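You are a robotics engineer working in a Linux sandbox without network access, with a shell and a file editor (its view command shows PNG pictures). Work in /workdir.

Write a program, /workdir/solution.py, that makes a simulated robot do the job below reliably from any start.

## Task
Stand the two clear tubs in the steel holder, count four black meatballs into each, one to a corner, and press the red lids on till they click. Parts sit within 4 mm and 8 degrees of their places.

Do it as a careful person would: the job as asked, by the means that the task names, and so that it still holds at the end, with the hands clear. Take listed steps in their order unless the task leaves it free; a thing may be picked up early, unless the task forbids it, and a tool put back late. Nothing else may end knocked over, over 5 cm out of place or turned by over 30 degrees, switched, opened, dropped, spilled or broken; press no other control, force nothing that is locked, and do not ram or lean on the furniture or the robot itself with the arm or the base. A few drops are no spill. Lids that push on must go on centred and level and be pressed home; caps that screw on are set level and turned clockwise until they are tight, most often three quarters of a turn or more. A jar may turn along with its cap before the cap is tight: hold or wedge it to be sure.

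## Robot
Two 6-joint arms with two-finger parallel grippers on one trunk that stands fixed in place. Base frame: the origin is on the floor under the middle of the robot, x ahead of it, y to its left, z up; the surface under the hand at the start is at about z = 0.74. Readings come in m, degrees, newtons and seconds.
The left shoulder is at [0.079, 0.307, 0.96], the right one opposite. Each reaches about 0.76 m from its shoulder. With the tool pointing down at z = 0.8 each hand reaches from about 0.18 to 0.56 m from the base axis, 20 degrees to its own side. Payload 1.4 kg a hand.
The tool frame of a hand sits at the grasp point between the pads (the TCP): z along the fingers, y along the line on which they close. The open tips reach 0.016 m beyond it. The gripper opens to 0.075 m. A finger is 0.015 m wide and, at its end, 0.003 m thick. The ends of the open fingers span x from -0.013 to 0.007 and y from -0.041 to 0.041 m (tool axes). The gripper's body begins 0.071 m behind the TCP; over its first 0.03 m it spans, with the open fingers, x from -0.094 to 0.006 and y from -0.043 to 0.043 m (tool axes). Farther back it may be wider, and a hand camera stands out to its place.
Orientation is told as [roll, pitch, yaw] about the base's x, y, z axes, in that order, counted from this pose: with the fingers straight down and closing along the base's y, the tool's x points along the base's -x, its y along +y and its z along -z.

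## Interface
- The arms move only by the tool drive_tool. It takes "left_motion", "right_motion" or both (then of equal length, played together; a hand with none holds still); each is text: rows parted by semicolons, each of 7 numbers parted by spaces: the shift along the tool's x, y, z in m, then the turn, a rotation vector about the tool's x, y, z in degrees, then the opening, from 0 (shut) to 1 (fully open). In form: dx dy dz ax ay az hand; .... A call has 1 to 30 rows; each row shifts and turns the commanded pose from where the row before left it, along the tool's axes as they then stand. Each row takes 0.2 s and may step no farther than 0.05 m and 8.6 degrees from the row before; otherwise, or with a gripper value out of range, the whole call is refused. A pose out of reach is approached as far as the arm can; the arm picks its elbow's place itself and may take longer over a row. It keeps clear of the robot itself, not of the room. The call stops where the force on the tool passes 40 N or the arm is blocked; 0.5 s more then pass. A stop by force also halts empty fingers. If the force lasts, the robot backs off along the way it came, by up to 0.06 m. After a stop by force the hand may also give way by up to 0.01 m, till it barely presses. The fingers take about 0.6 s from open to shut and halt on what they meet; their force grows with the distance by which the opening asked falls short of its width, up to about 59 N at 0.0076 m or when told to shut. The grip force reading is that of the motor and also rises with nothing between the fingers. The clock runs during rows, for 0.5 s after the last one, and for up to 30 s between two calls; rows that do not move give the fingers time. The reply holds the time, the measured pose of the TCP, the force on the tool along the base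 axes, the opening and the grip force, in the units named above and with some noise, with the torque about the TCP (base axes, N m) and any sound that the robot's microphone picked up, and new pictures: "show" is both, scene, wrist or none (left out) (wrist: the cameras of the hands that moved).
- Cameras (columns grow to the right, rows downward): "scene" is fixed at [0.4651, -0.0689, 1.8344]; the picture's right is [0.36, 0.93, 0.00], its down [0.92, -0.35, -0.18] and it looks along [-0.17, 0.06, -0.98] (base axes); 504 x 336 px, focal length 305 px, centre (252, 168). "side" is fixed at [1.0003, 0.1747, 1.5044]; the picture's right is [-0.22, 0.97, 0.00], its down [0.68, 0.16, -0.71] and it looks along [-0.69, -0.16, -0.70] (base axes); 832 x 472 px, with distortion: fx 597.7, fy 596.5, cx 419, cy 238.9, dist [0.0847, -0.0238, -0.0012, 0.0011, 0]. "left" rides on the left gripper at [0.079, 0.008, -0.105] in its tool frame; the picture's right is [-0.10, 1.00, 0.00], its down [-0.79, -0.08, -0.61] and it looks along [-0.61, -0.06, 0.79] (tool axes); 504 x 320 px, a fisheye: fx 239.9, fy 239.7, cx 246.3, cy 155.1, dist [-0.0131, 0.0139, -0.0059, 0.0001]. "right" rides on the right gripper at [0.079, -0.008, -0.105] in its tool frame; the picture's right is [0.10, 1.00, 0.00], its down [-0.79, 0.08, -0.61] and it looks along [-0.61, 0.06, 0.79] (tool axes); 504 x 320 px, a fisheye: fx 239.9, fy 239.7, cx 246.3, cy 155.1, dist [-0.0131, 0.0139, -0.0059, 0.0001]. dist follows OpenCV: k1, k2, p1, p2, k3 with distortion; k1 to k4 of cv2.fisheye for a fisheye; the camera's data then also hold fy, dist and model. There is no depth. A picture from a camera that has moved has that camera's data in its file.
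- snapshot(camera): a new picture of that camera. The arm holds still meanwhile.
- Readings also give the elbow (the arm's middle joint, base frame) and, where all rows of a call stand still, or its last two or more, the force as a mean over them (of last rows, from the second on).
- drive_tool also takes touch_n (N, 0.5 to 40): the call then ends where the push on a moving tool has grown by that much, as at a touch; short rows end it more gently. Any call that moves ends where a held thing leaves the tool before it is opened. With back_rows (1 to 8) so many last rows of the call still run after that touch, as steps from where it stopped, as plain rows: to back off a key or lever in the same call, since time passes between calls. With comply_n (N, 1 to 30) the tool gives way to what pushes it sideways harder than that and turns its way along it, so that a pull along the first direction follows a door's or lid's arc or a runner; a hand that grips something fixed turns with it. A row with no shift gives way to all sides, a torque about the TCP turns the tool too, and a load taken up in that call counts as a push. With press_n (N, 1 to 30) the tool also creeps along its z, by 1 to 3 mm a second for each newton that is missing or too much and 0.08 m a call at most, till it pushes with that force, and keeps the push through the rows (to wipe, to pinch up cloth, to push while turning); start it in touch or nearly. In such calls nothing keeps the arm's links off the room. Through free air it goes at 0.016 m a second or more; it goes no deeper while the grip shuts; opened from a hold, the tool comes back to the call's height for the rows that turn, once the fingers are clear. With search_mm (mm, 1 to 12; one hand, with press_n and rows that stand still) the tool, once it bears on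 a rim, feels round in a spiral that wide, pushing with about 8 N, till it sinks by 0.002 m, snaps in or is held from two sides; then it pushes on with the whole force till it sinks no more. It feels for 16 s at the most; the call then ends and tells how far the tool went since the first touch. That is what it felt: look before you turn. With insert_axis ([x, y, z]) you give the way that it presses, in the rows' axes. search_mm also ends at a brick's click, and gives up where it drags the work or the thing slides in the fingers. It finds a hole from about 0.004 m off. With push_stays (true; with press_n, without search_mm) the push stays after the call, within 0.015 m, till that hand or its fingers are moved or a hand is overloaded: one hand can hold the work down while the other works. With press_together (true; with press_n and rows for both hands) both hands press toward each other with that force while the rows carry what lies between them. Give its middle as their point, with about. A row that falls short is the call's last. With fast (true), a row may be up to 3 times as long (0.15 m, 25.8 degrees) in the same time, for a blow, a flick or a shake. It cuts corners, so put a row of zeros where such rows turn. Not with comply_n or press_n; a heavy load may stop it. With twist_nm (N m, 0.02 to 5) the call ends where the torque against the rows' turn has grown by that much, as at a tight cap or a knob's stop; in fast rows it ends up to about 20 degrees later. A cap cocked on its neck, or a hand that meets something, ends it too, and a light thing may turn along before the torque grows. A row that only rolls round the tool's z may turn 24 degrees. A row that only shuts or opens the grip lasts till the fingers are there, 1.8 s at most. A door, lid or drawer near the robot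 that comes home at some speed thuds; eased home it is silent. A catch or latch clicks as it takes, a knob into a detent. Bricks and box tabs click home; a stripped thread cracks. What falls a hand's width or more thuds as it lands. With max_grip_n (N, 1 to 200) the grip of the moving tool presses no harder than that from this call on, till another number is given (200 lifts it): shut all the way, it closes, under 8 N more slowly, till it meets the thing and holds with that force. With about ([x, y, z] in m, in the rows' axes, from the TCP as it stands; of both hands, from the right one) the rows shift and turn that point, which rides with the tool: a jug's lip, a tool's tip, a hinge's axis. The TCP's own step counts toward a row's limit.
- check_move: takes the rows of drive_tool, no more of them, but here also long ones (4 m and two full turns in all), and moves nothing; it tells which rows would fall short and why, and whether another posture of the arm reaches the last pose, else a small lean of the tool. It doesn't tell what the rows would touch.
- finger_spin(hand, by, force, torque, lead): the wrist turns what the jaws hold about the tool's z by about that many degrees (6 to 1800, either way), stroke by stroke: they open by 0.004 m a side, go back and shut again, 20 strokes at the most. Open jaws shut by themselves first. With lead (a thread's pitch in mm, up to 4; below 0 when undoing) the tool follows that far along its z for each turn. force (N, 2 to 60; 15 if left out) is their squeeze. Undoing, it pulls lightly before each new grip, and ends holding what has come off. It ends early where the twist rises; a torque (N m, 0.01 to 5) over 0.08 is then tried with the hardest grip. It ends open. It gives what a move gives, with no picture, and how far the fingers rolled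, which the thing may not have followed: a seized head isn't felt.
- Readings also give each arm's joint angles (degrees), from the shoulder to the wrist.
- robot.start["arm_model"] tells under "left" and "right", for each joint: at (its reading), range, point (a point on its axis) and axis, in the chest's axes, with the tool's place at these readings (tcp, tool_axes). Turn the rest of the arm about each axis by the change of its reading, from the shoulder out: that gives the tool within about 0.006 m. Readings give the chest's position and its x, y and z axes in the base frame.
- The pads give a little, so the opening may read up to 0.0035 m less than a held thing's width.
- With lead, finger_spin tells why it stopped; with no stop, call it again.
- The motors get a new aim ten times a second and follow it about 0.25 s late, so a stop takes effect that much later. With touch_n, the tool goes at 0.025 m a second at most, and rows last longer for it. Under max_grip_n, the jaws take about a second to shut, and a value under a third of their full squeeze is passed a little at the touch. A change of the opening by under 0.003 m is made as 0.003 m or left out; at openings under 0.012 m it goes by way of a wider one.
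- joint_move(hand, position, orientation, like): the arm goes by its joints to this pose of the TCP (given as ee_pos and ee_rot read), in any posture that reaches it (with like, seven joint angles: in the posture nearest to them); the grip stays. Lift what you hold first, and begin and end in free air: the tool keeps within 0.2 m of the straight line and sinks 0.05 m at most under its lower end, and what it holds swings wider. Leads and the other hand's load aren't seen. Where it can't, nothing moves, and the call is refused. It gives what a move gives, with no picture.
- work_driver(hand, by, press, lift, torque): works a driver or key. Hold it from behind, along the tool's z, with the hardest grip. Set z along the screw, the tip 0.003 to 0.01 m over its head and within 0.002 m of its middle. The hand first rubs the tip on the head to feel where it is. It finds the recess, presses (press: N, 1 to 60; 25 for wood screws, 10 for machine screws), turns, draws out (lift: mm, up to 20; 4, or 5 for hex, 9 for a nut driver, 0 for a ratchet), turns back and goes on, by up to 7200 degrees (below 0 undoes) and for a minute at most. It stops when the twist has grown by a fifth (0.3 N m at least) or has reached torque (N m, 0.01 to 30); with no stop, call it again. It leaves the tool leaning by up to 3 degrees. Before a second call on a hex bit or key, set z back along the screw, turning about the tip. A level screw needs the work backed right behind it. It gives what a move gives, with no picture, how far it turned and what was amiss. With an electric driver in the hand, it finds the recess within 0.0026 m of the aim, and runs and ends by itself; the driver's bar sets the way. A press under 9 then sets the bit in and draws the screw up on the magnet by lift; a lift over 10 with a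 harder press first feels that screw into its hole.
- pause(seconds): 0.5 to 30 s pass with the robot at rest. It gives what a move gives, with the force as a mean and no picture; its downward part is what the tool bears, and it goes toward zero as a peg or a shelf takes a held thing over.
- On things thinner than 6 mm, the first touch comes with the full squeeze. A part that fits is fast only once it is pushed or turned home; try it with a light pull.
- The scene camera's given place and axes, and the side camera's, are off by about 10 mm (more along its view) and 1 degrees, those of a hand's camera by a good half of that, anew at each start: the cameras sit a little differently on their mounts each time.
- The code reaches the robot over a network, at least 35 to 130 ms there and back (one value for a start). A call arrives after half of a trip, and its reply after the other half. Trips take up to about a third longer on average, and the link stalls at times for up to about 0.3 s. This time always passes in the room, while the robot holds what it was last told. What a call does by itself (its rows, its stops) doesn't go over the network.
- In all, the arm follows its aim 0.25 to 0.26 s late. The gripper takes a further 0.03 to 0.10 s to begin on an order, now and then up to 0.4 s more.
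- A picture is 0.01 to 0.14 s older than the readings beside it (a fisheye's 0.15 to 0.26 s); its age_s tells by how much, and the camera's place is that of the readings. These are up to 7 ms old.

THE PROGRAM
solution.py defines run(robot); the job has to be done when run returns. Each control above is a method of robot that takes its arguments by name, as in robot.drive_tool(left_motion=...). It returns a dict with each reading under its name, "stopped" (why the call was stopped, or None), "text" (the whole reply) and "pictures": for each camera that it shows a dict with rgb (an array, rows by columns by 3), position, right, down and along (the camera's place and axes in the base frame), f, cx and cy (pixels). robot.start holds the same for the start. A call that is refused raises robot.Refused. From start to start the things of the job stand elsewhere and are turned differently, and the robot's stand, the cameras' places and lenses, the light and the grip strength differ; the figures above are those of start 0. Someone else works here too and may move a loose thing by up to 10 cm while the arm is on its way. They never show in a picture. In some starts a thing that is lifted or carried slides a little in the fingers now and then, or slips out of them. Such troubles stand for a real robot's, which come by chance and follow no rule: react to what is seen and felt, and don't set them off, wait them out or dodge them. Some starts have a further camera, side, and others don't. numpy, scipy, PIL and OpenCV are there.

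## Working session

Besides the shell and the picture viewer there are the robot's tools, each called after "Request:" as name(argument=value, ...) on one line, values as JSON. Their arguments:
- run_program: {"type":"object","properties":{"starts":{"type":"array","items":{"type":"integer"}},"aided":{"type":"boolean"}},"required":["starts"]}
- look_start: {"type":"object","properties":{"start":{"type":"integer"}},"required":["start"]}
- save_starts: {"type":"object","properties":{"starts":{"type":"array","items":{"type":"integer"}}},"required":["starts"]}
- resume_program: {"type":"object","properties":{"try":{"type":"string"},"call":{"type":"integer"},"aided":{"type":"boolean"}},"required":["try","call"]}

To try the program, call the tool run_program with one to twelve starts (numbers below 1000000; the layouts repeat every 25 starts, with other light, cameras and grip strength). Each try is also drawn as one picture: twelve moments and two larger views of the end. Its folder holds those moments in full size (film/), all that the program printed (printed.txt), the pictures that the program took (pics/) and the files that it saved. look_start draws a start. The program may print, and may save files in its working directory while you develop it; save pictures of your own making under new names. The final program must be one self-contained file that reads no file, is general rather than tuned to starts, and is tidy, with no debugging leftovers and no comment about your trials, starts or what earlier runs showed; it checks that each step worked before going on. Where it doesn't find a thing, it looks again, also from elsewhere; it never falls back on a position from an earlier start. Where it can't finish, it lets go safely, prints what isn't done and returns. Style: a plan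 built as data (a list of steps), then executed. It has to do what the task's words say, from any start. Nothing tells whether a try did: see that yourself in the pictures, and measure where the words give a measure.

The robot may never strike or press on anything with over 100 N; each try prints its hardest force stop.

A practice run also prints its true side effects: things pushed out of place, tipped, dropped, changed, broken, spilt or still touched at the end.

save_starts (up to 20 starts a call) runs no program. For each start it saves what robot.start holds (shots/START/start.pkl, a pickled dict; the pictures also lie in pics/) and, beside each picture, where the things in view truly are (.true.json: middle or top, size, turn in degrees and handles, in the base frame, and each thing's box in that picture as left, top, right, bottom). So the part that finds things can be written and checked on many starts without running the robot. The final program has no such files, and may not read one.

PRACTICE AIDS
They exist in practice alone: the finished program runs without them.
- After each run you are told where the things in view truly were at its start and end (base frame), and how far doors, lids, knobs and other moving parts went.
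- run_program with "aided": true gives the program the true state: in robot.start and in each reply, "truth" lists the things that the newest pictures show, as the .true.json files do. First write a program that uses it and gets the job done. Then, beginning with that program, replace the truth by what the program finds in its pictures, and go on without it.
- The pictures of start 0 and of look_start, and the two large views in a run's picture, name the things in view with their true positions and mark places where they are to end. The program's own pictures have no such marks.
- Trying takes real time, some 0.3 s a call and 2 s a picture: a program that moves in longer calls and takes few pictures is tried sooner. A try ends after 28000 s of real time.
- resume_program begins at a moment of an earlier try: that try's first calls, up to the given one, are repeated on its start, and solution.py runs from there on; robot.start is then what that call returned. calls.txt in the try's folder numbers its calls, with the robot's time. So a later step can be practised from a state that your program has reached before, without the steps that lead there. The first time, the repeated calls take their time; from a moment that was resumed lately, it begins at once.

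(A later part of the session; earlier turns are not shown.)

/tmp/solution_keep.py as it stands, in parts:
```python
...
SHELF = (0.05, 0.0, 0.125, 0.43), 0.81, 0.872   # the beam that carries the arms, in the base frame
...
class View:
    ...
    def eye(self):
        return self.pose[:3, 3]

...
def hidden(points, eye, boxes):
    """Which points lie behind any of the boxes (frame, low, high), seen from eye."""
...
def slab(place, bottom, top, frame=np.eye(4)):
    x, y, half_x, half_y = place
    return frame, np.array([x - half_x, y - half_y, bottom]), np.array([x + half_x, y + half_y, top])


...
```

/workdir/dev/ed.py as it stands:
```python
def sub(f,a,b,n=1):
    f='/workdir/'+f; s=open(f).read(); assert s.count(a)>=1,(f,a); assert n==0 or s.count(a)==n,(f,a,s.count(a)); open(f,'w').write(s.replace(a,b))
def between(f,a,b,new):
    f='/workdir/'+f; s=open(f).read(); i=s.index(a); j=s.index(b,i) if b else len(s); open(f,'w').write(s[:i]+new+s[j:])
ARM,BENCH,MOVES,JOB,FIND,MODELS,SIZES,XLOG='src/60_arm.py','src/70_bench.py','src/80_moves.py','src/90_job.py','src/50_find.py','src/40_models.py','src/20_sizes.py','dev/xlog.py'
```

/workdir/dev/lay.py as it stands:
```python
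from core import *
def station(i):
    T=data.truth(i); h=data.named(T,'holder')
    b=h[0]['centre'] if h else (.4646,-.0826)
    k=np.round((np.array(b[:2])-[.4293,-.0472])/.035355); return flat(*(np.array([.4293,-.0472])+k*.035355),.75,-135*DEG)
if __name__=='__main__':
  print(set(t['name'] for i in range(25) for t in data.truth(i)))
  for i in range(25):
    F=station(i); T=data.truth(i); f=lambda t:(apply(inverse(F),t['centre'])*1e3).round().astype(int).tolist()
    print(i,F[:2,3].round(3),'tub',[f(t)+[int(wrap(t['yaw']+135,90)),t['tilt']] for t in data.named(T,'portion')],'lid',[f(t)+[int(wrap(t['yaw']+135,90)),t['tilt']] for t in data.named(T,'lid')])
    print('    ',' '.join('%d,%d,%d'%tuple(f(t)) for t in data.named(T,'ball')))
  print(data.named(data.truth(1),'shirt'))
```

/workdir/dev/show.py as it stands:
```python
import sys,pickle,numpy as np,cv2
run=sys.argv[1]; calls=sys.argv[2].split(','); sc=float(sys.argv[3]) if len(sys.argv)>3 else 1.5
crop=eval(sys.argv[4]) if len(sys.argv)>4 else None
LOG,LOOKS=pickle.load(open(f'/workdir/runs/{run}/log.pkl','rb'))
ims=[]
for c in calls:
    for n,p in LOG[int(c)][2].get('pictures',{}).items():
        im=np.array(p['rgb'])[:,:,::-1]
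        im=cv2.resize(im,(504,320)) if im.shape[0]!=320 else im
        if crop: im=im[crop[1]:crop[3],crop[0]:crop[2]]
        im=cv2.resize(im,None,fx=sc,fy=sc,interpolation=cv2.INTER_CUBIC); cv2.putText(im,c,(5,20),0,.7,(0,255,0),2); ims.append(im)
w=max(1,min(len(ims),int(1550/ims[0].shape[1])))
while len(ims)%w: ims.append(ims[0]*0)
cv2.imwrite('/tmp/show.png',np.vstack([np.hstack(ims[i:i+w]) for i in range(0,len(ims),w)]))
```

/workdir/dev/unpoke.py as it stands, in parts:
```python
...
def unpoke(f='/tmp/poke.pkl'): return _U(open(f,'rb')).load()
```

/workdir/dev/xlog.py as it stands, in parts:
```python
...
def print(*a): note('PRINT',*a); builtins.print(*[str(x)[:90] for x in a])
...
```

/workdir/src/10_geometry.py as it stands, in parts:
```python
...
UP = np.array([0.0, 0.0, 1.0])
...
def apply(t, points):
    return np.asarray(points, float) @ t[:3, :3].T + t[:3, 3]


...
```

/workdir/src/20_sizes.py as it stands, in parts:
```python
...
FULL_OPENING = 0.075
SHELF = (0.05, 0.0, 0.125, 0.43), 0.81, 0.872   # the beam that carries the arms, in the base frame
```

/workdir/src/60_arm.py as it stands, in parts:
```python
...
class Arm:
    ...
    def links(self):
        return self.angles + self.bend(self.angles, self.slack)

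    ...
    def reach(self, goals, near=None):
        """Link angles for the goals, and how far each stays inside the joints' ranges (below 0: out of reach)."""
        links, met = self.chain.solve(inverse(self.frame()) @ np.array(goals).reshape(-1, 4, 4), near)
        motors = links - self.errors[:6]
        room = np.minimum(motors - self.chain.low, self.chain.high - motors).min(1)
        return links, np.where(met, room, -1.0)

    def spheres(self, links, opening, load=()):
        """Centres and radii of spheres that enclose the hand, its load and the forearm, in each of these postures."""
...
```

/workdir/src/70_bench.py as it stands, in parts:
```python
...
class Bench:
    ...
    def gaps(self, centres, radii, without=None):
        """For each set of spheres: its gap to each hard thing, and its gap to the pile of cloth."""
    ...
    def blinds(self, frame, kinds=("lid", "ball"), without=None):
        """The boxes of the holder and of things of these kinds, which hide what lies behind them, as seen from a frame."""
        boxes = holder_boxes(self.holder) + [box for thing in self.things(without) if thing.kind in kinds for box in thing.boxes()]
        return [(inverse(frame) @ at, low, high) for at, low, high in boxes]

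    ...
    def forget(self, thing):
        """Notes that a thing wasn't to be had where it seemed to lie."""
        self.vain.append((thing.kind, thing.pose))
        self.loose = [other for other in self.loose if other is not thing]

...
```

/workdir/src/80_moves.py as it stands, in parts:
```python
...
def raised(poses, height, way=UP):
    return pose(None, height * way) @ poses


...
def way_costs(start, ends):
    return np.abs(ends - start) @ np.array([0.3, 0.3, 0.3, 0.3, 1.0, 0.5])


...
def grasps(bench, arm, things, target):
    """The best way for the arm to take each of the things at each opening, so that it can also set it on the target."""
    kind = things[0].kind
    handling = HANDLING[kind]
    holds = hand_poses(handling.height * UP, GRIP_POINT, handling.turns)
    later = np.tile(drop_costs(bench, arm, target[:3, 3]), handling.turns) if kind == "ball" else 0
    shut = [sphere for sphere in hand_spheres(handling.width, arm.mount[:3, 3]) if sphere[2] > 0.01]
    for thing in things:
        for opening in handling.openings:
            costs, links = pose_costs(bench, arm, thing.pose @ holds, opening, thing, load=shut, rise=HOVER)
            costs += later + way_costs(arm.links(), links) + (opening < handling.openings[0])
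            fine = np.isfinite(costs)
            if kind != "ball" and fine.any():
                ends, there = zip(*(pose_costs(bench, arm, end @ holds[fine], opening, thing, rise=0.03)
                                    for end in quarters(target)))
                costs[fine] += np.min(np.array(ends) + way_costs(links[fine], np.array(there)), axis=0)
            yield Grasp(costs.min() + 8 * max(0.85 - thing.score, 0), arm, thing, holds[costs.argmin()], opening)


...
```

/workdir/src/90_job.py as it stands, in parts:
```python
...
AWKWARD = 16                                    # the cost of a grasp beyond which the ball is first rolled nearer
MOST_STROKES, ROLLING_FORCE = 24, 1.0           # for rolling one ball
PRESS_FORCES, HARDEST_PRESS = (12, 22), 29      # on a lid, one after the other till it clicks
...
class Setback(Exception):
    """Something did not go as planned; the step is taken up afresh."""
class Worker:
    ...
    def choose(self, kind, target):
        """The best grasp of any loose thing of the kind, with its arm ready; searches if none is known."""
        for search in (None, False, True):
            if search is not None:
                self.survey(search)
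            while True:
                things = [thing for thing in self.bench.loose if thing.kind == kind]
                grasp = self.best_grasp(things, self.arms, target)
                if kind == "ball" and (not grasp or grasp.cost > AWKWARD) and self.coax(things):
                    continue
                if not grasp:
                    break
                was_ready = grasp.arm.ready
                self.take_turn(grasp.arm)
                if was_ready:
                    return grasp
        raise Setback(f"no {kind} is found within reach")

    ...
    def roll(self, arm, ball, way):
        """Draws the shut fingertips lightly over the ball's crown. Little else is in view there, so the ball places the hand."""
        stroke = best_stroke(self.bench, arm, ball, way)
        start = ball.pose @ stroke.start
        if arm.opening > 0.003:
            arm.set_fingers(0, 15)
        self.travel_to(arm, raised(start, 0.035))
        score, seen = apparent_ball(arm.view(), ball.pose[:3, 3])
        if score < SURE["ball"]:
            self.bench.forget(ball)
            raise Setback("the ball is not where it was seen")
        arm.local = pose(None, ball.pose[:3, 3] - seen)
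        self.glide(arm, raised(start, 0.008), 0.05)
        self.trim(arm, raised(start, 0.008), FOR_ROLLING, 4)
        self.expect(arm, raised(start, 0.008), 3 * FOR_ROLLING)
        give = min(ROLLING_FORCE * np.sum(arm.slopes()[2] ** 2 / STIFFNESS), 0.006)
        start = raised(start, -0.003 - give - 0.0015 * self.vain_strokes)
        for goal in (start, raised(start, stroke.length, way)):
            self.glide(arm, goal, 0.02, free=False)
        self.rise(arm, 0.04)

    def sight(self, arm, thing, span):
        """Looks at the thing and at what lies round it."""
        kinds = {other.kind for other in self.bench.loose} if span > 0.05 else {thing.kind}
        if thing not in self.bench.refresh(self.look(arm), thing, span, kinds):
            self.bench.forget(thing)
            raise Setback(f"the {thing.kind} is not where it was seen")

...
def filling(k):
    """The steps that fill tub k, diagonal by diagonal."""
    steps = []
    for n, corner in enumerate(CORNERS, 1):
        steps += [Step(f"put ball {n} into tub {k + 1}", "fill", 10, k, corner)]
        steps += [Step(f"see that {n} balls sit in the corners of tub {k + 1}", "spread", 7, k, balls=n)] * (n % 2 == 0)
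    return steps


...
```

```bash
cd /workdir; grep -B9 -A7 "not where" runs/027_start804/notes.txt | cut -c1-230
```

```text
[113]   fingers 43.0 -> 42.8 0.1N
[113]   route z [91. 96. 96. 80.] ends [33.2 40.5] least 33 mid 99 soft 111
[114]   travel 1 [-88, 137, 78] [-0.1 -0.3  0.3 -0.1 -0.1 -0.1]
[114] look r 0.79/153 local [-0.6 -2.9 -0.1  0.1 -0.5 -0. ] 
[114]   shown ['ball[-85, 218]', 'ball 1.72 err [-2.4  0.1 -0. ]']
[114] grasp right ball [-89, 138, 14] cost 1.6 open 43 lean 10 yaw 120
[115]   glide [-0.7  0.   0.6  0.   0.2  0.2] F [ 3.  -1.8  0.3]
[115] look r 0.78/157 local [-0.3 -2.  -0.8  0.1 -0.4  0.1] 
[115]   shown []
[115] PRINT put ball 1 into tub 2: the ball is not where it was seen
[115] ===== put ball 1 into tub 2 cpu 56
[115] grasp right ball [-146, 14, 3] cost 3.6 open 43 lean 19 yaw -90
[115]   route z [ 50. 118. 118.  68.] ends [21.8 39.6] least 22 mid 57 soft 42
[117]   travel 2 [-141, 13, 68] [-0.1 -0.3  0.6 -0.4 -0.1 -0.1]
[117] look r 0.72/78 local [-0.7  0.7  1.3 -0.6  0.4  0.2] 
[117]   shown ['ball[-87, 139]', 'ball 1.80 err [ 0.8  0.2 -0. ]']
[117] grasp right ball [-145, 14, 3] cost 3.0 open 43 lean 19 yaw -90
--
[166] look r 0.79/147 local [ 0.4 -0.   0.7 -0.  -0.3 -0.2] 
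[166] inspect True err [ 0.9  0.1 -0.6] yaw 1.0 tilt 0.0/0 [[-18.6, 17.5], [16.6, -18.3], [-14.6, -13.6]] [[15, -18, 16], [-15, -13, 15], [-19, 17, 15]]
[166] ===== put ball 4 into tub 2 cpu 78
[166] grasp right ball [105, 141, 13] cost 3.1 open 43 lean 0 yaw 180
[167]   fingers 43.0 -> 42.5 0.0N
[167]   route z [91. 96. 96. 79.] ends [34.1 41. ] least 34 mid 99 soft 242
[168]   travel 1 [104, 140, 79] [-0.1  0.1 -0.2  0.2  0.1  0.1]
[168] look r 0.84/75 local [ 0.2  1.  -0.2  0.4  0.1 -0.2] 
[168]   shown []
[168] PRINT put ball 4 into tub 2: the ball is not where it was seen
[168] ===== put ball 4 into tub 2 cpu 80
[168] grasp right ball [-82, 220, 3] cost 7.5 open 43 lean 27 yaw -150
[168]   route z [79. 84. 67.] ends [48.3 37.9] least 38 mid 44 soft 129
[169]   travel 1 [-78, 214, 59] [ 0.  -0.4 -1.   0.7 -0.  -0.2]
[169] look r 0.68/44 local [-0.  -1.   0.3  0.   0.  -0. ] 
[169]   shown ['ball 2.19 err [-0.6  3.2 -0. ]']
[169] grasp right ball [-82, 220, 3] cost 5.6 open 43 lean 27 yaw -150
```

```bash
cd /workdir/dev; python show.py 027_start810 160,173,188,247,267,286,302,153 1.0; cp /tmp/show.png /tmp/s1.png; python show.py 027_start804 114,115,168 1.0;  sed -n 308,380p ../runs/027_start810/notes.txt | cut -c1-200
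```

```text
[153] stock ['lid[188, 65]0.96', 'lid[161, -82]0.96', 'ball[-67, 220]0.97', 'ball[-116, 65]0.57']
[153] grasp left ball [-116, 65, 13] cost 29.0 open 43 lean 50 yaw 165
[153]   route z [271. 177.] ends [146.3 133.6] least 134 mid 155 soft 165
[154]   travel 1 [16, -99, 181] [ 0.   0.   0.7 -0.6  0.2 -0.1]
[155]   fingers 30.0 -> 29.6 0.1N
[156]   fingers 75.0 -> 74.9 0.0N
[156] mount True
[156] look l 0.86/115 local [ 0.7  0.5 -3.7  0.3 -0.1  0.1] 
[156]   route z [168. 145.] ends [132.9  88.9] least 89 mid 99 soft 134
[157]   travel 1 [-64, -71, 148] [ 0.1 -0.5  1.6 -1.  -0.1 -0. ]
[157] look l 0.83/132 local [-0.9 -0.  -0.9 -0.  -0.1  0.1] 
[157]   route z [147. 127.] ends [91.6 69.5] least 69 mid 99 soft 104
[158]   travel 1 [-41, -51, 127] [-0.  -0.3  0.6 -0.8 -0.1 -0. ]
[158] look l 0.87/111 local [-0.1 -0.8  1.2 -0.4  0.1  0.4] 
[158] ROLL left [-116.1   65.    13. ] way [-0. -1.  0.] true [-110.2   55.2   12. ]
[159]   fingers 0.0 -> 0.0 0.0N
[159]   route z [131. 137.  74.] ends [77.6 32.8] least 33 mid 65 soft 43
[160]   travel 1 [-114, 62, 75] [ 0.1  0.1  0.2 -0.3  0.   0.2]
[160] PRINT put ball 3 into tub 2: the ball is not where it was seen
[160] ===== put ball 3 into tub 2 cpu 97
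[160] grasp right ball [-67, 220, 3] cost 33.3 open 37 lean 46 yaw -135
[160]   route z [ 74. 283. 274.] ends [ 43.  174.1] least 43 mid 100 soft 42
[162]   travel 2 [-264, -552, 274] [-0.4 -0.1  0.1  0.3 -0.3 -0.3]
[162] ROLL right [-66.6 219.9   3. ] way [1. 0. 0.] true [-67.8 219.3   3. ]
[162]   route z [262.  64.] ends [151.9  33.2] least 33 mid 68 soft 152
[163]   travel 1 [-66, 214, 65] [ 0.1  0.1 -0.1  0.2  0.   0.3]
[164]   glide [ 0.7 -0.9 -1.6 -0.1 -0.3  0. ] F [ 3.  -2.4  0.4]
[164]   trim 0 True [ 0.7 -0.9 -1.6 -0.1 -0.3  0. ]
[165]   glide [ 3.4 -2.3 -8.  -1.  -1.1 -0.1] F [0.1 0.1 2.4]
[166]   glide [  5.5  -6.3 -10.   -1.4  -1.7   0. ] F [-3.8  3.5  0.4]
[167]   glide [-1.1  1.5  4.2  0.2  0.3  0. ] F [-2.4  2.5 -0.7]
[167] ROLLED [ 1.   0.  -0.2]
[167]   route z [ 66. 269.] ends [ 38.7 157.6] least 39 mid 77 soft 174
[168]   travel 1 [413, 76, 269] [-0.6  0.3 -0.4  1.  -0.1 -0.5]
[170] stock ['lid[188, 65]0.96', 'lid[161, -82]0.96', 'ball[-49, 218]0.98', 'ball[239, -213]0.42']
[170] grasp right ball [239, -213, 3] cost 8.2 open 43 lean 19 yaw -135
[171]   fingers 43.0 -> 42.9 0.1N
[171]   route z [269.  69.] ends [147.9  -5.2] least -5 mid 41 soft 317
[172]   travel 1 [237, -211, 69] [ 0.2  0.2 -0.1  0.2  0.  -0.1]
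[172]   wide None was None
[173]   wide None was None
[173] look r UNPLACED local [0. 0. 0. 0. 0. 0.] 
[173] look r UNPLACED local [0. 0. 0. 0. 0. 0.] 
[173]   shown []
[173] PRINT put ball 3 into tub 2: the ball is not where it was seen
[173] ===== put ball 3 into tub 2 cpu 120
[173] grasp right ball [-49, 218, 3] cost 29.5 open 37 lean 41 yaw -150
[173] ROLL right [-49.3 218.2   3. ] way [1. 0. 0.] true [-51.5 217.1   3. ]
[174]   fingers 0.0 -> 0.0 39.9N
[174]   route z [ 69. 234.  64.] ends [-3.4 33.3] least -3 mid 22 soft 161
[176]   travel 2 [-48, 212, 66] [-0.   0.7 -1.   0.5 -0.1  0.1]
[177]   glide [ 1.1 -1.2 -5.4 -0.5 -0.5 -0.1] F [ 1.  -0.9 -0.4]
[180]   trim 3 True [-0.4 -0.   0.5 -0.3 -1.   0.1]
[181]   glide [ 2.3 -2.1 -9.5 -0.6 -0.7 -0.1] F [ 4.  -3.5  2.6]
[182]   glide [ 6.1 -3.8 -9.9 -1.  -1.9 -0.4] F [-4.3  2.8  0.4]
[183]   glide [-0.9  0.9  2.3  0.   0.2 -0.1] F [ 0.7 -0.3  0.2]
[183] ROLLED [ 1.8 -0.2  1.1]
[183]   route z [ 68. 271.] ends [ 40.2 158.5] least 40 mid 75 soft 189
[184]   travel 1 [417, 78, 270] [ 0.2 -0.1  0.1  1.   0.1  0.5]
[186] stock ['lid[188, 65]0.96', 'lid[161, -82]0.96', 'ball[-28, 215]0.86', 'ball[56, -212]0.37']
[186] grasp right ball [56, -212, 3] cost 6.7 open 43 lean 0 yaw -150
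[187]   fingers 43.0 -> 42.6 0.1N
[187]   route z [271.  69.] ends [149.4  41. ] least 41 mid 76 soft 217
[188]   travel 1 [58, -211, 71] [ 0.2  0.4 -0.3 -0.2  0.1  0.1]
[188] look r 0.86/49 local [-0.7 -0.1 -0.  -0.1 -0.   0. ] 
[188]   shown []
[188] PRINT put ball 3 into tub 2: the ball is not where it was seen
[188] ===== put ball 3 into tub 2 cpu 144
[188] grasp right ball [-28, 215, 3] cost 22.1 open 37 lean 41 yaw -165
[188] ROLL right [-27.7 215.4   3. ] way [1. 0. 0.] true [-29.6 213.6   2. ]
[189]   fingers 0.0 -> 0.0 30.1N
[189]   route z [ 70. 120. 120.  64.] ends [54.7 33.2] least 33 mid 44 soft 157
[190]   travel 1 [-26, 207, 58] [ 0.1 -0.1 -0.8  0.3  0.1  0.3]
```

View /tmp/s1.png

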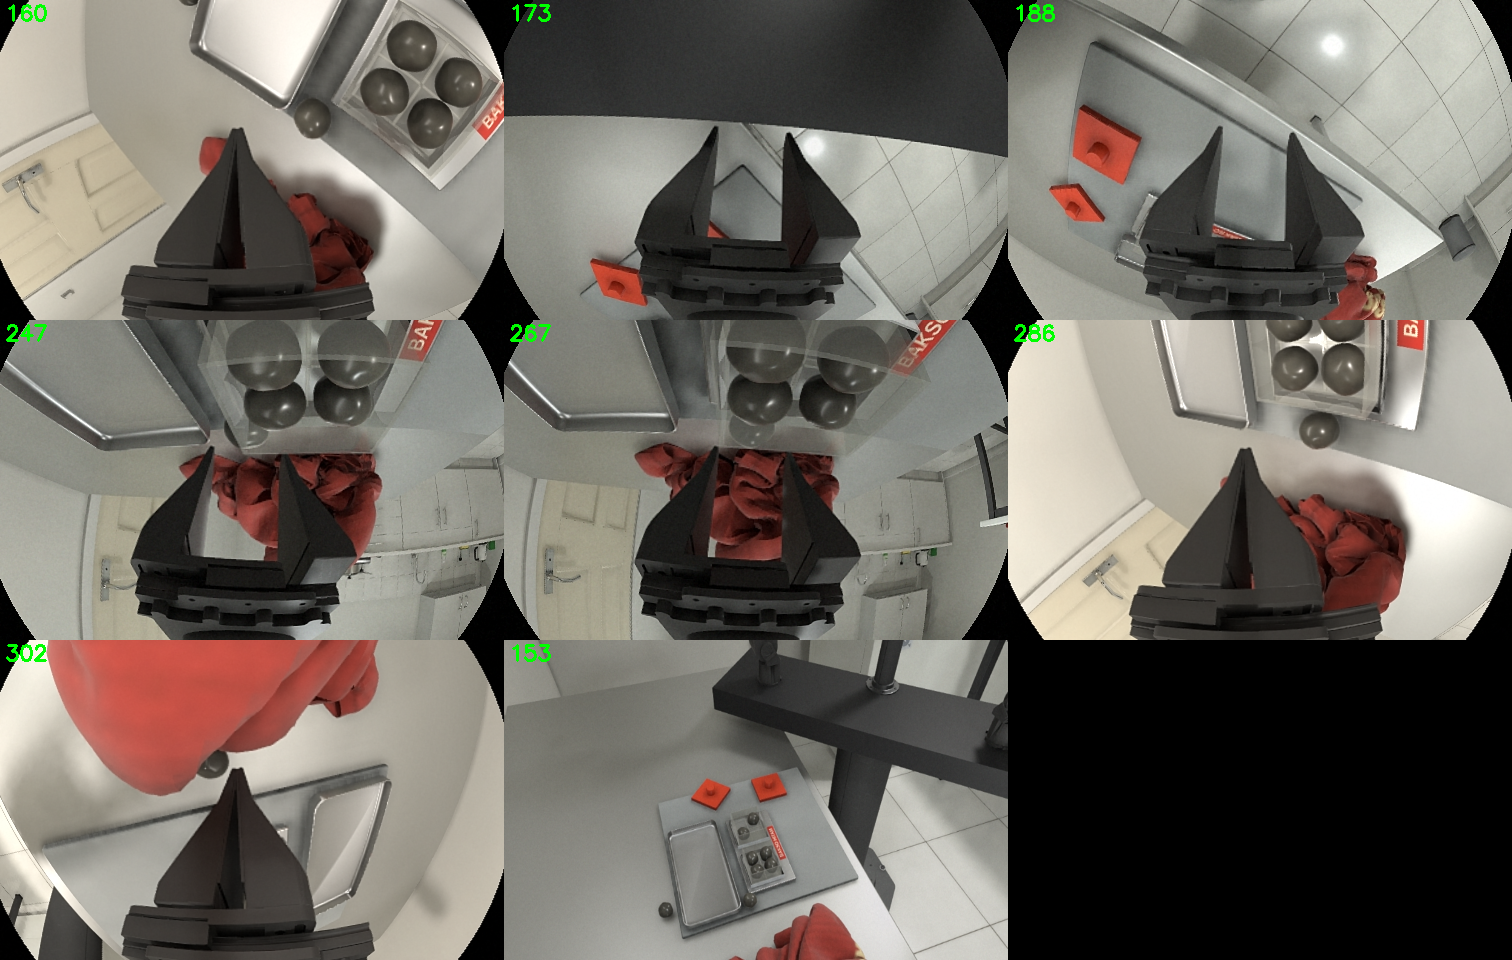

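View /tmp/show.png

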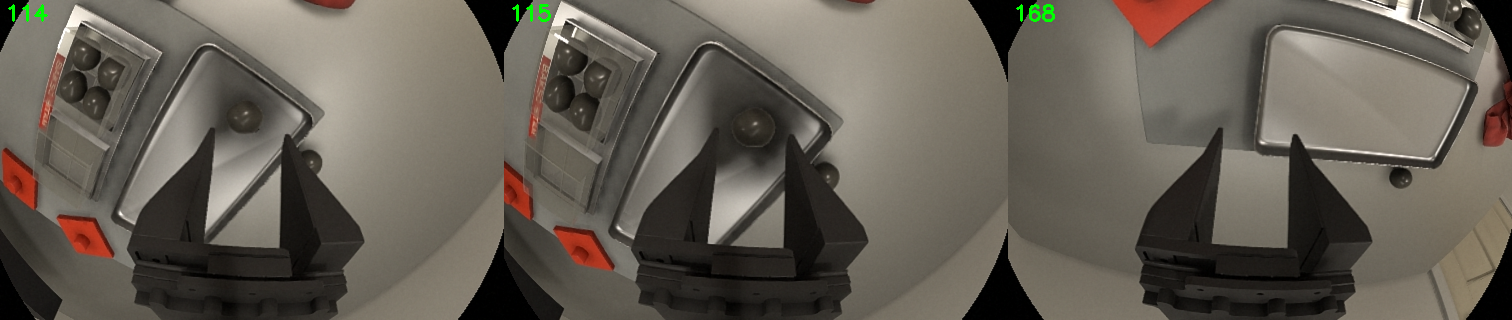

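```bash
cd /workdir/dev; cat poke.py unpoke.py; grep -hE "route z" ../runs/02[5-7]*/notes.txt | python -c "
import sys,re
L=[l.strip() for l in sys.stdin]
v=sorted((int(re.search(r'least (-?\d+)',l).group(1)),l) for l in L)
print(len(v))
for x in v[:25]: print(x[1])
"
```

```text
# python dev/poke.py <run> <method> <call> : replays offline until Worker.<method> is entered at or after the call, pickles worker -> /tmp/poke.pkl
import sys,pickle,glob,os,types,numpy as np
d=glob.glob('/workdir/runs/'+sys.argv[1])[0]; N=int(sys.argv[3])
LOG=pickle.load(open(d+'/log.pkl','rb'))[0]
os.makedirs('/tmp/smoke',exist_ok=True); os.chdir('/tmp/smoke')
M=types.ModuleType('oldsol'); sys.modules['oldsol']=M; exec(compile(open(d+'/solution.py').read(),'old','exec'),M.__dict__)
class Done(BaseException): pass
class Robot:
    class Refused(Exception): pass
    start=LOG[0][2]; n=0
    def __getattr__(s,name):
        def f(**k):
            s.n+=1; assert LOG[s.n][0]==name,(s.n,name)
            return LOG[s.n][2]
        return f
r=Robot(); old=getattr(M.Worker,sys.argv[2])
def hook(w,*a,**k):
    if r.n>=N:
        w.robot=None
        for x in w.arms: x.robot=None
        pickle.dump((w,a,k),open('/tmp/poke.pkl','wb')); print('saved at',r.n); raise Done
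    return old(w,*a,**k)
setattr(M.Worker,sys.argv[2],hook)
try: M.run(r)
except Done: pass
from core import *
import core
class _U(pickle.Unpickler):
    def find_class(s,m,n): return getattr(core,n) if m=='oldsol' else super().find_class(m,n)
def unpoke(f='/tmp/poke.pkl'): return _U(open(f,'rb')).load()
1041
[236]   route z [48. 85.] ends [-21.9  20.3] least -22 mid 99 soft 227
[250]   route z [48. 85.] ends [-21.5  20.2] least -22 mid 99 soft 227
[243]   route z [47. 85.] ends [-21.3  20.2] least -21 mid 99 soft 227
[171]   route z [269.  69.] ends [147.9  -5.2] least -5 mid 41 soft 317
[174]   route z [ 69. 234.  64.] ends [-3.4 33.3] least -3 mid 22 soft 161
[259]   route z [ 63. 126. 101.] ends [ 7.4 27. ] least 6 mid 24 soft 196
[180]   route z [ 63. 247. 103.] ends [ 9.7 27. ] least 7 mid 26 soft 115
[184]   route z [ 65. 246. 103.] ends [ 9.4 27. ] least 9 mid 27 soft 115
[158]   route z [ 59. 106. 106.  81.] ends [ 9.5 17.9] least 10 mid 39 soft 204
[193]   route z [ 65. 193. 103.] ends [10.1 27. ] least 10 mid 33 soft 187
[431]   route z [87. 94. 94. 89.] ends [10.4 31.7] least 10 mid 99 soft 118
[108]   route z [70. 87. 82.] ends [11.8 26.9] least 12 mid 99 soft 111
[190]   route z [94. 60.] ends [35.8 13.2] least 13 mid 99 soft 140
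[59]   route z [70. 89.] ends [12.7 31.2] least 13 mid 99 soft 81
[79]   route z [70. 89.] ends [12.6 31.8] least 13 mid 99 soft 138
[99]   route z [ 70. 102. 102.  97.] ends [12.6 35. ] least 13 mid 99 soft 97
[100]   route z [88. 93. 61.] ends [30.1 13.7] least 14 mid 99 soft 112
[114]   route z [89. 61.] ends [30.6 14.4] least 14 mid 99 soft 118
[116]   route z [ 72. 102. 102.  97.] ends [14.  35.6] least 14 mid 99 soft 97
[124]   route z [88. 61.] ends [30.3 14.1] least 14 mid 99 soft 128
[131]   route z [ 71. 102.  97.] ends [13.8 35. ] least 14 mid 99 soft 97
[13]   route z [139.  86.] ends [104.9  13.5] least 14 mid 59 soft 169
[18]   route z [ 66. 106. 106.  81.] ends [13.8 27.2] least 14 mid 54 soft 101
[213]   route z [91. 61.] ends [33.7 14. ] least 14 mid 99 soft 137
[235]   route z [ 72. 117. 117.  92.] ends [14.4 30.5] least 14 mid 99 soft 227
```

```bash
cd /workdir/dev; ls ../runs/027_start810 | head; OMP_NUM_THREADS=1 python poke.py 027_start810 travel_to 171; cat > /tmp/a.py <<'E'
import sys; sys.path.insert(0,'/workdir/dev')
from unpoke import *
w,(arm,goal),k=unpoke()
B=w.bench
for h in (0,-.01,-.02,-.03,-.04,-.055):
    l=arm.reach(raised(goal,h))[0]
    c,r=arm.spheres(l,.043)
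    cb=apply(B.station,c[0]); _,lo,hi=slab(*SHELF)
    over=np.abs(cb-(lo+hi)/2)-(hi-lo)/2; g=np.linalg.norm(np.maximum(over,0),axis=-1)+np.minimum(over.max(-1),0)-r
    print(h,g.min()*1e3,cb[g.argmin()],r[g.argmin()],B.gaps(c,r)[0][0,:3]*1e3)
print(B.station@goal)
E
python /tmp/a.py
```

```text
calls.txt
film
film.png
log.pkl
notes.txt
pics
printed.txt
solution.py
put ball 3 into tub 2: the ball is not where it was seen
saved at 171
0 -5.164327426195733 [ 0.17 -0.11  0.81] 0.002042857142857143 [378.29  40.05 243.81]
-0.01 -2.517860027624828 [ 0.17 -0.11  0.81] 0.0025785714285714283 [373.95  31.14 238.19]
-0.02 0.6712846904569484 [ 0.18 -0.11  0.81] 0.003292857142857143 [369.81  22.79 232.79]
-0.03 3.7672854044405093 [ 0.18 -0.11  0.81] 0.004907069408740359 [365.85  15.44 227.64]
-0.04 7.15984527982964 [ 0.19 -0.1   0.81] 0.00742120822622108 [362.09  10.02 222.74]
-0.055 11.246444204770688 [ 0.13 -0.14  0.91] 0.023 [356.84   7.8  215.9 ]
[[-0.94 -0.02 -0.34  0.18]
 [-0.02  1.   -0.01 -0.13]
 [ 0.34  0.   -0.94  0.82]
 [ 0.    0.    0.    1.  ]]Traceback (most recent call last):
  File "old", line 2207, in attempt
  File "old", line 2095, in fill
  File "old", line 1945, in fetch
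  File "/workdir/dev/poke.py", line 21, in hook
    pickle.dump((w,a,k),open('/tmp/poke.pkl','wb')); print('saved at',r.n); raise Done
                                                                            ^^^^^^^^^^
Done

During handling of the above exception, another exception occurred:

Traceback (most recent call last):
  File "/workdir/dev/poke.py", line 24, in <module>
    try: M.run(r)
         ~~~~~^^^
  File "old", line 2347, in run
  File "old", line 2263, in run
  File "old", line 2255, in execute
  File "old", line 2309, in new
  File "old", line 2208, in attempt
AttributeError: 'NoneType' object has no attribute 'Refused'
```

```bash
cd /workdir/dev; cat t_plan.py; cat t_roll.py | head -40; sed -i 's/        w.robot=None/        w.robot=Robot/; s/        for x in w.arms: x.robot=None/        w.robot=None\n        for x in w.arms: x.robot=None/' poke.py; sed -i "s/print('saved at',r.n); raise Done/print('saved at',r.n,flush=True); os._exit(0)/" poke.py; cat > /tmp/pk.sh <<'E'
cd /workdir/dev; for c in 158 284 300; do OMP_NUM_THREADS=1 python poke.py 027_start810 roll $c >/dev/null; cp /tmp/poke.pkl /tmp/poke_$c.pkl; done
E
echo
```

```text
from core import *
from lay import station
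def setup(i):
    class R: start=data.start(i)
    W=Worker(R); F=station(i); B=W.bench=Bench(F)
    for a in W.arms: a.station=F; a.angles=PARKED.copy(); a.ready=True
    for t in data.truth(i):
        for k,n,dz in(('tub','portion',.0168),('lid','lid',.0123),('ball','ball',0)):
            if n in t['name']:
                c=apply(inverse(F),t['centre']); B.loose.append(Thing(k,flat(*c[:2],c[2]-dz,0 if k=='ball' else (t['yaw']+135)*DEG),2))
    return W,B
def txt(g):
    if not g: return 'NONE'
    t=g.thing.pose@g.hold; return '%s%.0f/%d'%(g.arm.hand[0],g.cost-2,np.arccos(min(1,-t[2,2]))/DEG)
if __name__=='__main__':
  for i in map(int,sys.argv[1:]):
    W,B=setup(i); out=[]
    for p in B.pockets:
        g=W.best_grasp([t for t in B.loose if t.kind=='tub'],W.arms,B.seat(p)); out.append(txt(g)); B.loose.remove(g.thing if g else [t for t in B.loose if t.kind=='tub'][0]); p.tub=Thing('tub',B.seat(p),2)
    out.append('|')
    for p in B.pockets:
        for c in CORNERS:
            g=W.best_grasp([t for t in B.loose if t.kind=='ball'],W.arms,pose(None,p.cell(c))); out.append(txt(g))
            if g: B.loose.remove(g.thing)
    out.append('|')
    for p in B.pockets:
        g=W.best_grasp([t for t in B.loose if t.kind=='lid'],W.arms,p.rim()); out.append(txt(g))
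        if g: B.loose.remove(g.thing); p.lid=Thing('lid',p.rim(),2)
    print(i,*out,flush=True)
from t_plan import *
import time
for i in map(int,sys.argv[1:]):
    W,B=setup(i); B.loose=[t for t in B.loose if t.kind!='tub']
    for p in B.pockets: p.tub=Thing('tub',B.seat(p),2)
    balls=[t for t in B.loose if t.kind=='ball']; rest=[t for t in B.loose if t.kind!='ball']; out=[]
    for b in balls:
        B.loose=rest+[b]
        for n in range(14):
            t0=time.time()
            g=W.best_grasp([b],W.arms,pose(None,B.pockets[1].cell(CORNERS[3])))
            arm=min(W.arms,key=lambda a:np.linalg.norm((a.shoulder()-b.pose[:3,3])[:2])); d=np.linalg.norm((arm.shoulder()-b.pose[:3,3])[:2])
            if g and g.cost<20:
                if n: print('   ->',b.pose[:3,3]*1e3,txt(g))
                break
            way=easier_way(B,arm,b)
            if way is None: print(i,b.pose[:3,3]*1e3,txt(g),'no way'); break
            c,goal,L=best_stroke(B,arm,b,way); goal=b.pose@goal; l,room=arm.reach(goal)
            print(i,b.pose[:3,3]*1e3,'d%.3f'%d,txt(g),arm.hand[0],'way',way[:2],'cost %.0f len %.0f lean %.0f'%(c,L*1e3,lean_of(goal)/DEG),(l[0]/DEG).round(),'gap %.1f'%(B.gaps(*arm.spheres(l,0),b)[0].min()*1e3),'%.1fs'%(time.time()-t0),flush=True)
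            if not np.isfinite(c): break
            b.pose=pose(None,way*L/2)@b.pose
```

```bash
cd /workdir; grep -hE "ROLL|PRINT" runs/02[1-7]*/notes.txt | grep -A1 "ROLL " | grep -v "^--" | cut -c1-150 | paste - - | awk '{$1=$1};1' | cut -c1-200
```

```text
[200] ROLL right [-88.9 94.2 14. ] way [0.7 0.7 0. ] true [-86.9 95.1 14. ] [207] ROLLED [-2.4 0.1 2.1]
[210] ROLL right [-75.2 93.1 14. ] way [0.9 0.5 0. ] true [-74.2 92.3 14. ] [216] ROLLED [-2.2 -0.2 0.1]
[213] ROLL right [-175.3 28.4 3. ] way [ 0.7 -0.7 0. ] true [-172.5 25.5 1. ] [220] ROLLED [-2.7 1.9 -0. ]
[191] ROLL right [ 78.9 164.4 14. ] way [-0. -1. 0.] true [ 78.1 164.4 14. ] [200] ROLLED [-5. 0. -0.4]
[215] ROLL right [-71.9 247.6 3. ] way [ 1. -0.3 0. ] true [-74.6 247.8 1. ] [223] ROLLED [ 0.7 -0.1 0.4]
[226] ROLL right [-68.5 236.3 3. ] way [1. 0. 0.] true [-70.3 236.5 2. ] [233] ROLLED [-0.8 0.2 -0.5]
[236] ROLL right [-67.6 248.4 3. ] way [ 1. -0.3 0. ] true [-69.6 248.5 1. ] [242] ROLLED [ 0.3 -0.3 0.1]
[245] ROLL right [-67.6 238.4 3. ] way [1. 0. 0.] true [-68.9 237.9 2. ] [251] ROLLED [-1.4 -0.1 -0.5]
[254] ROLL right [-56.2 240.2 3. ] way [ 1. -0.3 0. ] true [-57.6 239.4 3. ] [260] ROLLED [-0.9 0.1 -0.9]
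[298] ROLL right [-142. 211.3 3. ] way [1. 0.3 0. ] true [-143.2 211.8 3. ] [304] ROLLED [ 0. 0.4 -2. ]
[308] ROLL right [-129.5 214.9 3. ] way [1. 0.3 0. ] true [-130.4 214.6 2. ] [316] ROLLED [-0.4 -1.4 -2.1]
[320] ROLL right [-113. 222.7 3. ] way [1. 0. 0.] true [-115.6 222.4 2. ] [326] ROLLED [ 1. -1.3 -1. ]
[330] ROLL right [-112.7 231.1 3. ] way [1. 0. 0.] true [-114.9 231.6 1. ] [336] ROLLED [ 0.7 -3.1 0.3]
[340] ROLL right [-96.6 235.7 3. ] way [1. 0. 0.] true [-98.6 235.1 3. ] [348] ROLLED [ 0.8 -0.1 -1. ]
[352] ROLL right [-83.1 238.4 3. ] way [1. 0. 0.] true [-84.5 237.9 3. ] [361] ROLLED [ 0.8 -1.1 0.9]
[365] ROLL right [-62.9 240.5 3. ] way [ 1. -0.3 0. ] true [-64. 240.1 3. ] [374] ROLLED [ 0.7 -0.2 -1.1]
[259] ROLL right [-3.3 90.6 14. ] way [1. 0. 0.] true [-6. 92.5 14. ] [266] ROLLED [ 0.3 -0.8 -3.6]
[269] ROLL right [-11. 163.9 14. ] way [ 0.9 -0.5 0. ] true [-13.8 165.3 14. ] [276] ROLLED [ 0.5 -2.9 -1.4]
[307] ROLL left [18. 91.6 14. ] way [1. 0.3 0. ] true [18. 91.1 15. ] [314] ROLLED [ 0.4 1.7 -1.6]
[175] ROLL right [-65.7 215.7 3. ] way [1. 0.3 0. ] true [-66.6 213.9 3. ] [183] ROLLED [-4.7 2.1 7. ]
[186] ROLL right [-46. 213.9 3. ] way [1. 0.3 0. ] true [-44.7 211.8 3. ] [193] ROLLED [-6.6 1.2 -0.7]
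[196] ROLL right [-25.1 211.7 3. ] way [0.9 0.5 0. ] true [-22.8 211.1 3. ] [203] ROLLED [-5.1 -0.3 6.7]
[230] ROLL right [-146.3 207.7 3. ] way [0.9 0.5 0. ] true [-146.5 207.5 3. ] [237] ROLLED [-5. -0.2 6.1]
[240] ROLL right [-134.5 214.4 3. ] way [1. 0.3 0. ] true [-134.5 213.9 2. ] [249] ROLLED [-5. -2.2 3.6]
[252] ROLL right [-139.5 219.1 3. ] way [1. 0. 0.] true [-139.4 217.4 2. ] [259] ROLLED [-5.6 -1.1 4.8]
[262] ROLL right [-133. 226.7 3. ] way [1. 0. 0.] true [-132.4 225.9 2. ] [271] ROLLED [-6. -1.2 3.4]
[274] ROLL right [-124.4 240.8 3. ] way [ 1. -0.3 0. ] true [-124.6 239.4 1. ] [280] ROLLED [-5.6 -1.6 5. ]
[168] ROLL right [ 81.4 173.7 14. ] way [-0. -1. 0.] true [ 80.7 172.6 14. ] [176] ROLLED [ 1.5 -1.9 -1.1]
[202] ROLL right [-91.7 219.5 3. ] way [1. 0. 0.] true [-91.9 217.8 3. ] [208] ROLLED [-0.5 -0.5 0.4]
[211] ROLL right [-79.9 220.1 3. ] way [1. 0. 0.] true [-79.8 218.6 4. ] [217] ROLLED [-0.9 -0.9 -0.5]
[220] ROLL right [-71.3 221.7 3. ] way [1. 0. 0.] true [-71.3 221.4 3. ] [230] ROLLED [ 0.8 -0.8 -0.3]
[233] ROLL right [-59.5 224. 3. ] way [1. 0. 0.] true [-60. 222.8 3. ] [238] ROLLED [ 0.6 0.1 -1.9]
[268] ROLL right [-178.5 130.5 3. ] way [ 0.3 -1. 0. ] true [-177.4 129.5 1. ] [276] ROLLED [-0.2 0.4 1.6]
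[280] ROLL right [-181. 130.6 3. ] way [ 0.3 -1. 0. ] true [-177.4 129.5 1. ] [286] ROLLED [-3. -1. 1.6]
[290] ROLL right [-172.9 116.5 3. ] way [ 0.3 -1. 0. ] true [-172.5 116. 3. ] [296] ROLLED [-0.3 0.2 -2.1]
[300] ROLL right [-167.9 104.1 3. ] way [ 0.3 -1. 0. ] true [-168.2 103.3 3. ] [307] ROLLED [ 0.8 1.3 -1.7]
[311] ROLL right [-163.8 85.7 3. ] way [-0. -1. 0.] true [-163.3 84.2 3. ] [320] ROLLED [-0.4 0.4 -1.1]
[324] ROLL right [-164.7 73.1 3. ] way [ 0.3 -1. 0. ] true [-164.7 71.5 2. ] [332] ROLLED [ 0.8 1.2 -4.1]
[336] ROLL right [-166. 61.1 3. ] way [ 0.3 -1. 0. ] true [-166.1 60.2 2. ] [346] ROLLED [ 0.1 0.7 -3.2]
[355] ROLL left [-167.8 47.5 3. ] way [-0. -1. 0.] true [-166.1 47.4 1. ] [363] ROLLED [-2.6 1.8 6.1]
[367] ROLL left [-165.7 29.3 3. ] way [-0. -1. 0.] true [-164.7 29. 3. ] [375] ROLLED [-0.1 3.6 6.5]
[379] ROLL left [-172.2 24. 3. ] way [ 0.3 -1. 0. ] true [-170.3 23.4 3. ] [388] ROLLED [-0.5 3.6 7.1]
[392] ROLL left [-174.4 10.1 3. ] way [ 0.3 -1. 0. ] true [-172.5 10. 3. ] [394] PRINT put ball 4 into tub 2: the ball is not where it was seen
[398] ROLL left [-174.2 10.3 3. ] way [ 0.3 -1. 0. ] true [-172.5 10. 3. ] [400] PRINT put ball 4 into tub 2: the ball is not where it was seen
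[404] ROLL left [-174.2 10.3 3. ] way [ 0.3 -1. 0. ] true [-172.5 10. 3. ] [414] ROLLED [-1. 1.8 6.6]
[418] ROLL left [-168.7 2.1 3. ] way [-0. -1. 0.] true [-166.1 2.2 3. ] [424] ROLLED [-0. 1.8 7.1]
[428] ROLL left [-171. -9.6 3. ] way [ 0.3 -1. 0. ] true [-169.6 -9.8 3. ] [438] ROLLED [1.5 1.1 5.4]
[168] ROLL right [-175.1 25.6 3. ] way [ 0.7 -0.7 0. ] true [-172.5 25.5 1. ] [176] ROLLED [-3.1 -0.5 -0.5]
[179] ROLL right [-145.4 12.4 3. ] way [-0.3 -1. 0. ] true [-146.3 12.1 1. ] [185] ROLLED [-0.3 -0. -4.4]
[175] ROLL right [-158.2 96.7 3. ] way [ 0.5 -0.9 0. ] true [-159.7 96.7 2. ] [183] ROLLED [ 0.5 -0.4 0.2]
[191] ROLL left [-142.6 84.2 3. ] way [-0.3 -1. 0. ] true [-143.5 83.3 3. ] [197] ROLLED [ 0.6 2.8 -1.5]
[201] ROLL left [-142.6 71.3 3. ] way [-0. -1. 0.] true [-144.2 72.7 3. ] [210] ROLLED [ 1.7 2.9 -3.5]
[214] ROLL left [-142.7 71.3 3. ] way [-0. -1. 0.] true [-144.9 73.4 3. ] [221] ROLLED [ 2. 1.5 -8.4]
[225] ROLL left [-142.6 71.5 3. ] way [-0. -1. 0.] true [-144.9 73.4 3. ] [231] ROLLED [ 1.2 3.2 -3.7]
[235] ROLL left [-142.5 52.1 3. ] way [-0.3 -1. 0. ] true [-144.2 52.9 3. ] [241] ROLLED [ 1.8 -0. 2.4]
[245] ROLL left [-144.4 24.6 3. ] way [-0.3 -1. 0. ] true [-145.6 24.6 3. ] [251] ROLLED [ 3.8 -1.1 2.6]
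[143] ROLL right [-104.4 173.3 14. ] way [ 0.3 -1. 0. ] true [-103.2 170.8 14. ] [150] ROLLED [-1.8 1.6 -1.6]
[160] ROLL right [-67.7 170.4 14. ] way [ 0.5 -0.9 0. ] true [-66.4 167.9 14. ] [166] ROLLED [-1.7 1.4 -0.2]
[142] ROLL right [-125.9 59.6 13. ] way [ 0.7 -0.7 0. ] true [-127.9 57.3 13. ] [149] ROLLED [ 0.6 1.7 -5.9]
[158] ROLL left [-116.1 65. 13. ] way [-0. -1. 0.] true [-110.2 55.2 12. ] [160] PRINT put ball 3 into tub 2: the ball is not where it was seen
[162] ROLL right [-66.6 219.9 3. ] way [1. 0. 0.] true [-67.8 219.3 3. ] [167] ROLLED [ 1. 0. -0.2]
[173] ROLL right [-49.3 218.2 3. ] way [1. 0. 0.] true [-51.5 217.1 3. ] [183] ROLLED [ 1.8 -0.2 1.1]
[188] ROLL right [-27.7 215.4 3. ] way [1. 0. 0.] true [-29.6 213.6 2. ] [196] ROLLED [ 1.3 2.3 -3.3]
[199] ROLL right [-11.5 215.9 3. ] way [1. 0. 0.] true [-14.1 215. 2. ] [204] ROLLED [-0.2 0.1 -1.9]
[232] ROLL right [-116.3 65.2 13. ] way [ 0.7 -0.7 0. ] true [-110.2 55.2 12. ] [238] ROLLED [-1. 7.2 4.9]
[251] ROLL left [-103.6 48.8 13. ] way [-0.3 -1. 0. ] true [-106. 46.7 12. ] [260] ROLLED [ 2.7 5.1 -2.7]
[271] ROLL right [-116.2 28.2 13. ] way [ 0.3 -1. 0. ] true [-110.9 24.8 12. ] [280] ROLLED [-4.5 3.2 -2.6]
[284] ROLL left [-105.4 15.2 13. ] way [-0.5 -0.9 0. ] true [-107.4 12.8 13. ] [286] PRINT put ball 4 into tub 2: the ball is not where it was seen
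[290] ROLL left [-105.5 15.2 13. ] way [-0.5 -0.9 0. ] true [-107.4 12.8 13. ] [296] ROLLED [3.4 3.5 4.8]
[300] ROLL left [-176.8 -11.7 3. ] way [ 0.5 -0.9 0. ] true [-173.9 -12.7 3. ] [302] PRINT put ball 4 into tub 2: the ball is not where it was seen
[306] ROLL left [-176.8 -11.7 3. ] way [ 0.5 -0.9 0. ] true [-173.9 -12.7 3. ] [314] ROLLED [2.6 3.1 3.1]
```

```bash
cd /workdir/dev; (OMP_NUM_THREADS=1 python t_plan.py 0 1 2 3 4 5 6 7 8 9 10 11 12 > /tmp/plan_old_a.txt 2>&1 & OMP_NUM_THREADS=1 python t_plan.py 13 14 15 16 17 18 19 20 21 22 23 24 > /tmp/plan_old_b.txt 2>&1; wait); cat > /tmp/e.py <<'E'
import sys; sys.path.insert(0,'/workdir/dev')
from ed import *
sub(SIZES,"SHELF = (0.05, 0.0, 0.125, 0.43), 0.81, 0.872   # the beam that carries the arms, in the base frame",
          "SHELF = (0.05, 0.0, 0.125, 0.43), 0.77, 0.872   # the beam that carries the arms and the gap under it, in the base frame")
sub(JOB,"MOST_STROKES, ROLLING_FORCE = 24, 1.0","MOST_STROKES, ROLLING_FORCE = 36, 1.0")
sub(JOB,'"fill", 10, k, corner','"fill", 18, k, corner')
sub(JOB,'''"spread", 7, k''','''"spread", 9, k''')
sub(JOB,'''        raise Setback(f"no {kind} is found within reach")''','''        self.bench.vain = []
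        raise Setback(f"no {kind} is found within reach")''')
sub(JOB,'''            self.bench.forget(ball)
            raise Setback("the ball is not where it was seen")
''','''            self.sight(arm, ball, 0.04)
            raise Setback("the ball does not show under the fingertips")
''')
sub(MOVES,'''            costs += later + way_costs(arm.links(), links) + (opening < handling.openings[0])
''','''            costs += later + way_costs(arm.links(), links) + (opening < handling.openings[0]) + 4 * screened
''')
sub(MOVES,'''    for thing in things:
        for opening in handling.openings:
''','''    for thing in things:
        eyes = (raised(thing.pose @ holds, handling.clear) @ arm.mount)[:, :3, 3]
        screened = hidden(eyes, apply(thing.pose, handling.height * UP), bench.blinds(np.eye(4), ("tub",), thing)) * (kind == "ball")
        for opening in handling.openings:
''')
E
python /tmp/e.py; (OMP_NUM_THREADS=1 python t_plan.py 0 1 2 3 4 5 6 7 8 9 10 11 12 > /tmp/plan_new_a.txt 2>&1 & OMP_NUM_THREADS=1 python t_plan.py 13 14 15 16 17 18 19 20 21 22 23 24 > /tmp/plan_new_b.txt 2>&1; wait); cat /tmp/plan_old_[ab].txt > /tmp/po; cat /tmp/plan_new_[ab].txt > /tmp/pn; cat /tmp/po; diff /tmp/po /tmp/pn
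```

```text
0 r4/0 r4/0 | r2/10 r1/0 r2/10 r1/0 r2/19 l4/19 r5/27 r13/41 | r3/0 r2/0
1 r4/0 l7/19 | r1/0 r1/0 r1/0 r1/0 r2/0 r4/27 l11/35 r12/46 | r2/10 r2/0
2 r4/0 l7/19 | r1/0 r1/0 r1/0 r1/0 r2/0 r3/19 r4/27 r46/35 | r2/10 r2/0
3 r3/0 r3/0 | r1/0 r1/0 r1/0 r1/0 r1/0 r3/19 r3/19 r5/27 | r2/0 r2/0
4 r3/0 r4/0 | r1/0 r1/0 r1/0 r1/0 r2/0 r2/19 r4/19 r10/27 | r2/0 r2/0
5 r3/0 r4/0 | r1/0 r1/0 r1/0 r2/0 r2/0 r4/27 l5/27 r10/41 | r2/0 r2/0
6 r3/0 r3/0 | r1/0 l1/0 r1/0 r1/0 r1/0 r1/0 l2/0 r3/19 | r2/0 r2/10
7 r3/0 r4/0 | r1/0 r1/0 r1/0 r2/0 r2/0 l2/10 r3/10 r9/35 | r2/0 r2/10
8 r5/0 r3/0 | r2/19 r1/0 r2/19 r2/0 r4/27 r5/27 r9/41 l11/46 | r3/10 r2/0
9 r3/0 r4/0 | r1/0 l1/0 l1/0 r1/0 r1/0 r3/10 l4/27 r4/27 | r2/10 r2/0
10 r5/10 r5/10 | r2/19 r2/0 r3/10 r3/19 r4/27 r10/41 l13/50 r26/41 | r3/10 r2/0
11 l6/19 r4/0 | l4/27 l2/10 r7/27 r4/27 r5/27 r30/19 NONE NONE | l4/19 r2/0
12 r3/0 r4/0 | r1/0 r1/0 r1/0 r1/0 r3/10 r4/27 r4/19 r9/35 | r2/0 r2/10
13 l9/27 r4/0 | l8/27 r4/27 l4/27 r7/27 l5/27 l9/35 l25/46 r32/41 | r6/35 r2/10
14 r3/0 r3/0 | r1/0 r1/0 r1/0 r1/0 r3/19 r3/19 r5/19 r7/27 | r2/0 r2/0
15 r6/19 l6/19 | l3/19 r1/10 r4/27 r3/10 l5/27 r10/27 r56/41 NONE | l4/19 r1/0
16 r4/0 l6/19 | r1/0 r1/0 l1/0 r1/0 r2/0 l2/0 r4/27 r9/19 | r2/10 r2/0
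17 r4/0 l7/0 | r1/0 l1/0 r1/0 r1/0 r1/0 l4/27 r5/27 r9/35 | r2/10 r2/0
18 r3/0 r3/0 | r1/0 r1/0 r2/0 r2/0 r2/19 r2/10 r4/27 r5/27 | r2/0 r2/0
19 r4/0 l7/19 | r1/0 r1/0 r1/0 l2/10 r3/19 l4/27 r4/27 r8/19 | r2/10 r2/0
20 r3/0 r3/0 | r1/0 r1/0 r2/0 r2/0 r2/19 r4/27 r6/27 r13/46 | r2/0 r2/0
21 r4/0 r7/19 | r2/10 r1/0 r2/10 r1/0 r3/19 r4/27 r5/27 r11/41 | r3/0 r2/0
22 r4/0 r3/0 | r2/10 r1/0 r2/10 r2/0 r3/19 r4/27 l4/27 r8/35 | r2/0 r2/0
23 r5/10 r4/0 | r2/19 r1/0 r3/19 r4/27 r14/19 r28/10 r53/46 NONE | r3/10 r2/0
24 r3/0 r5/10 | r1/0 r1/0 r1/0 r1/0 r1/0 r3/0 l3/19 r4/19 | r2/0 r2/10
```

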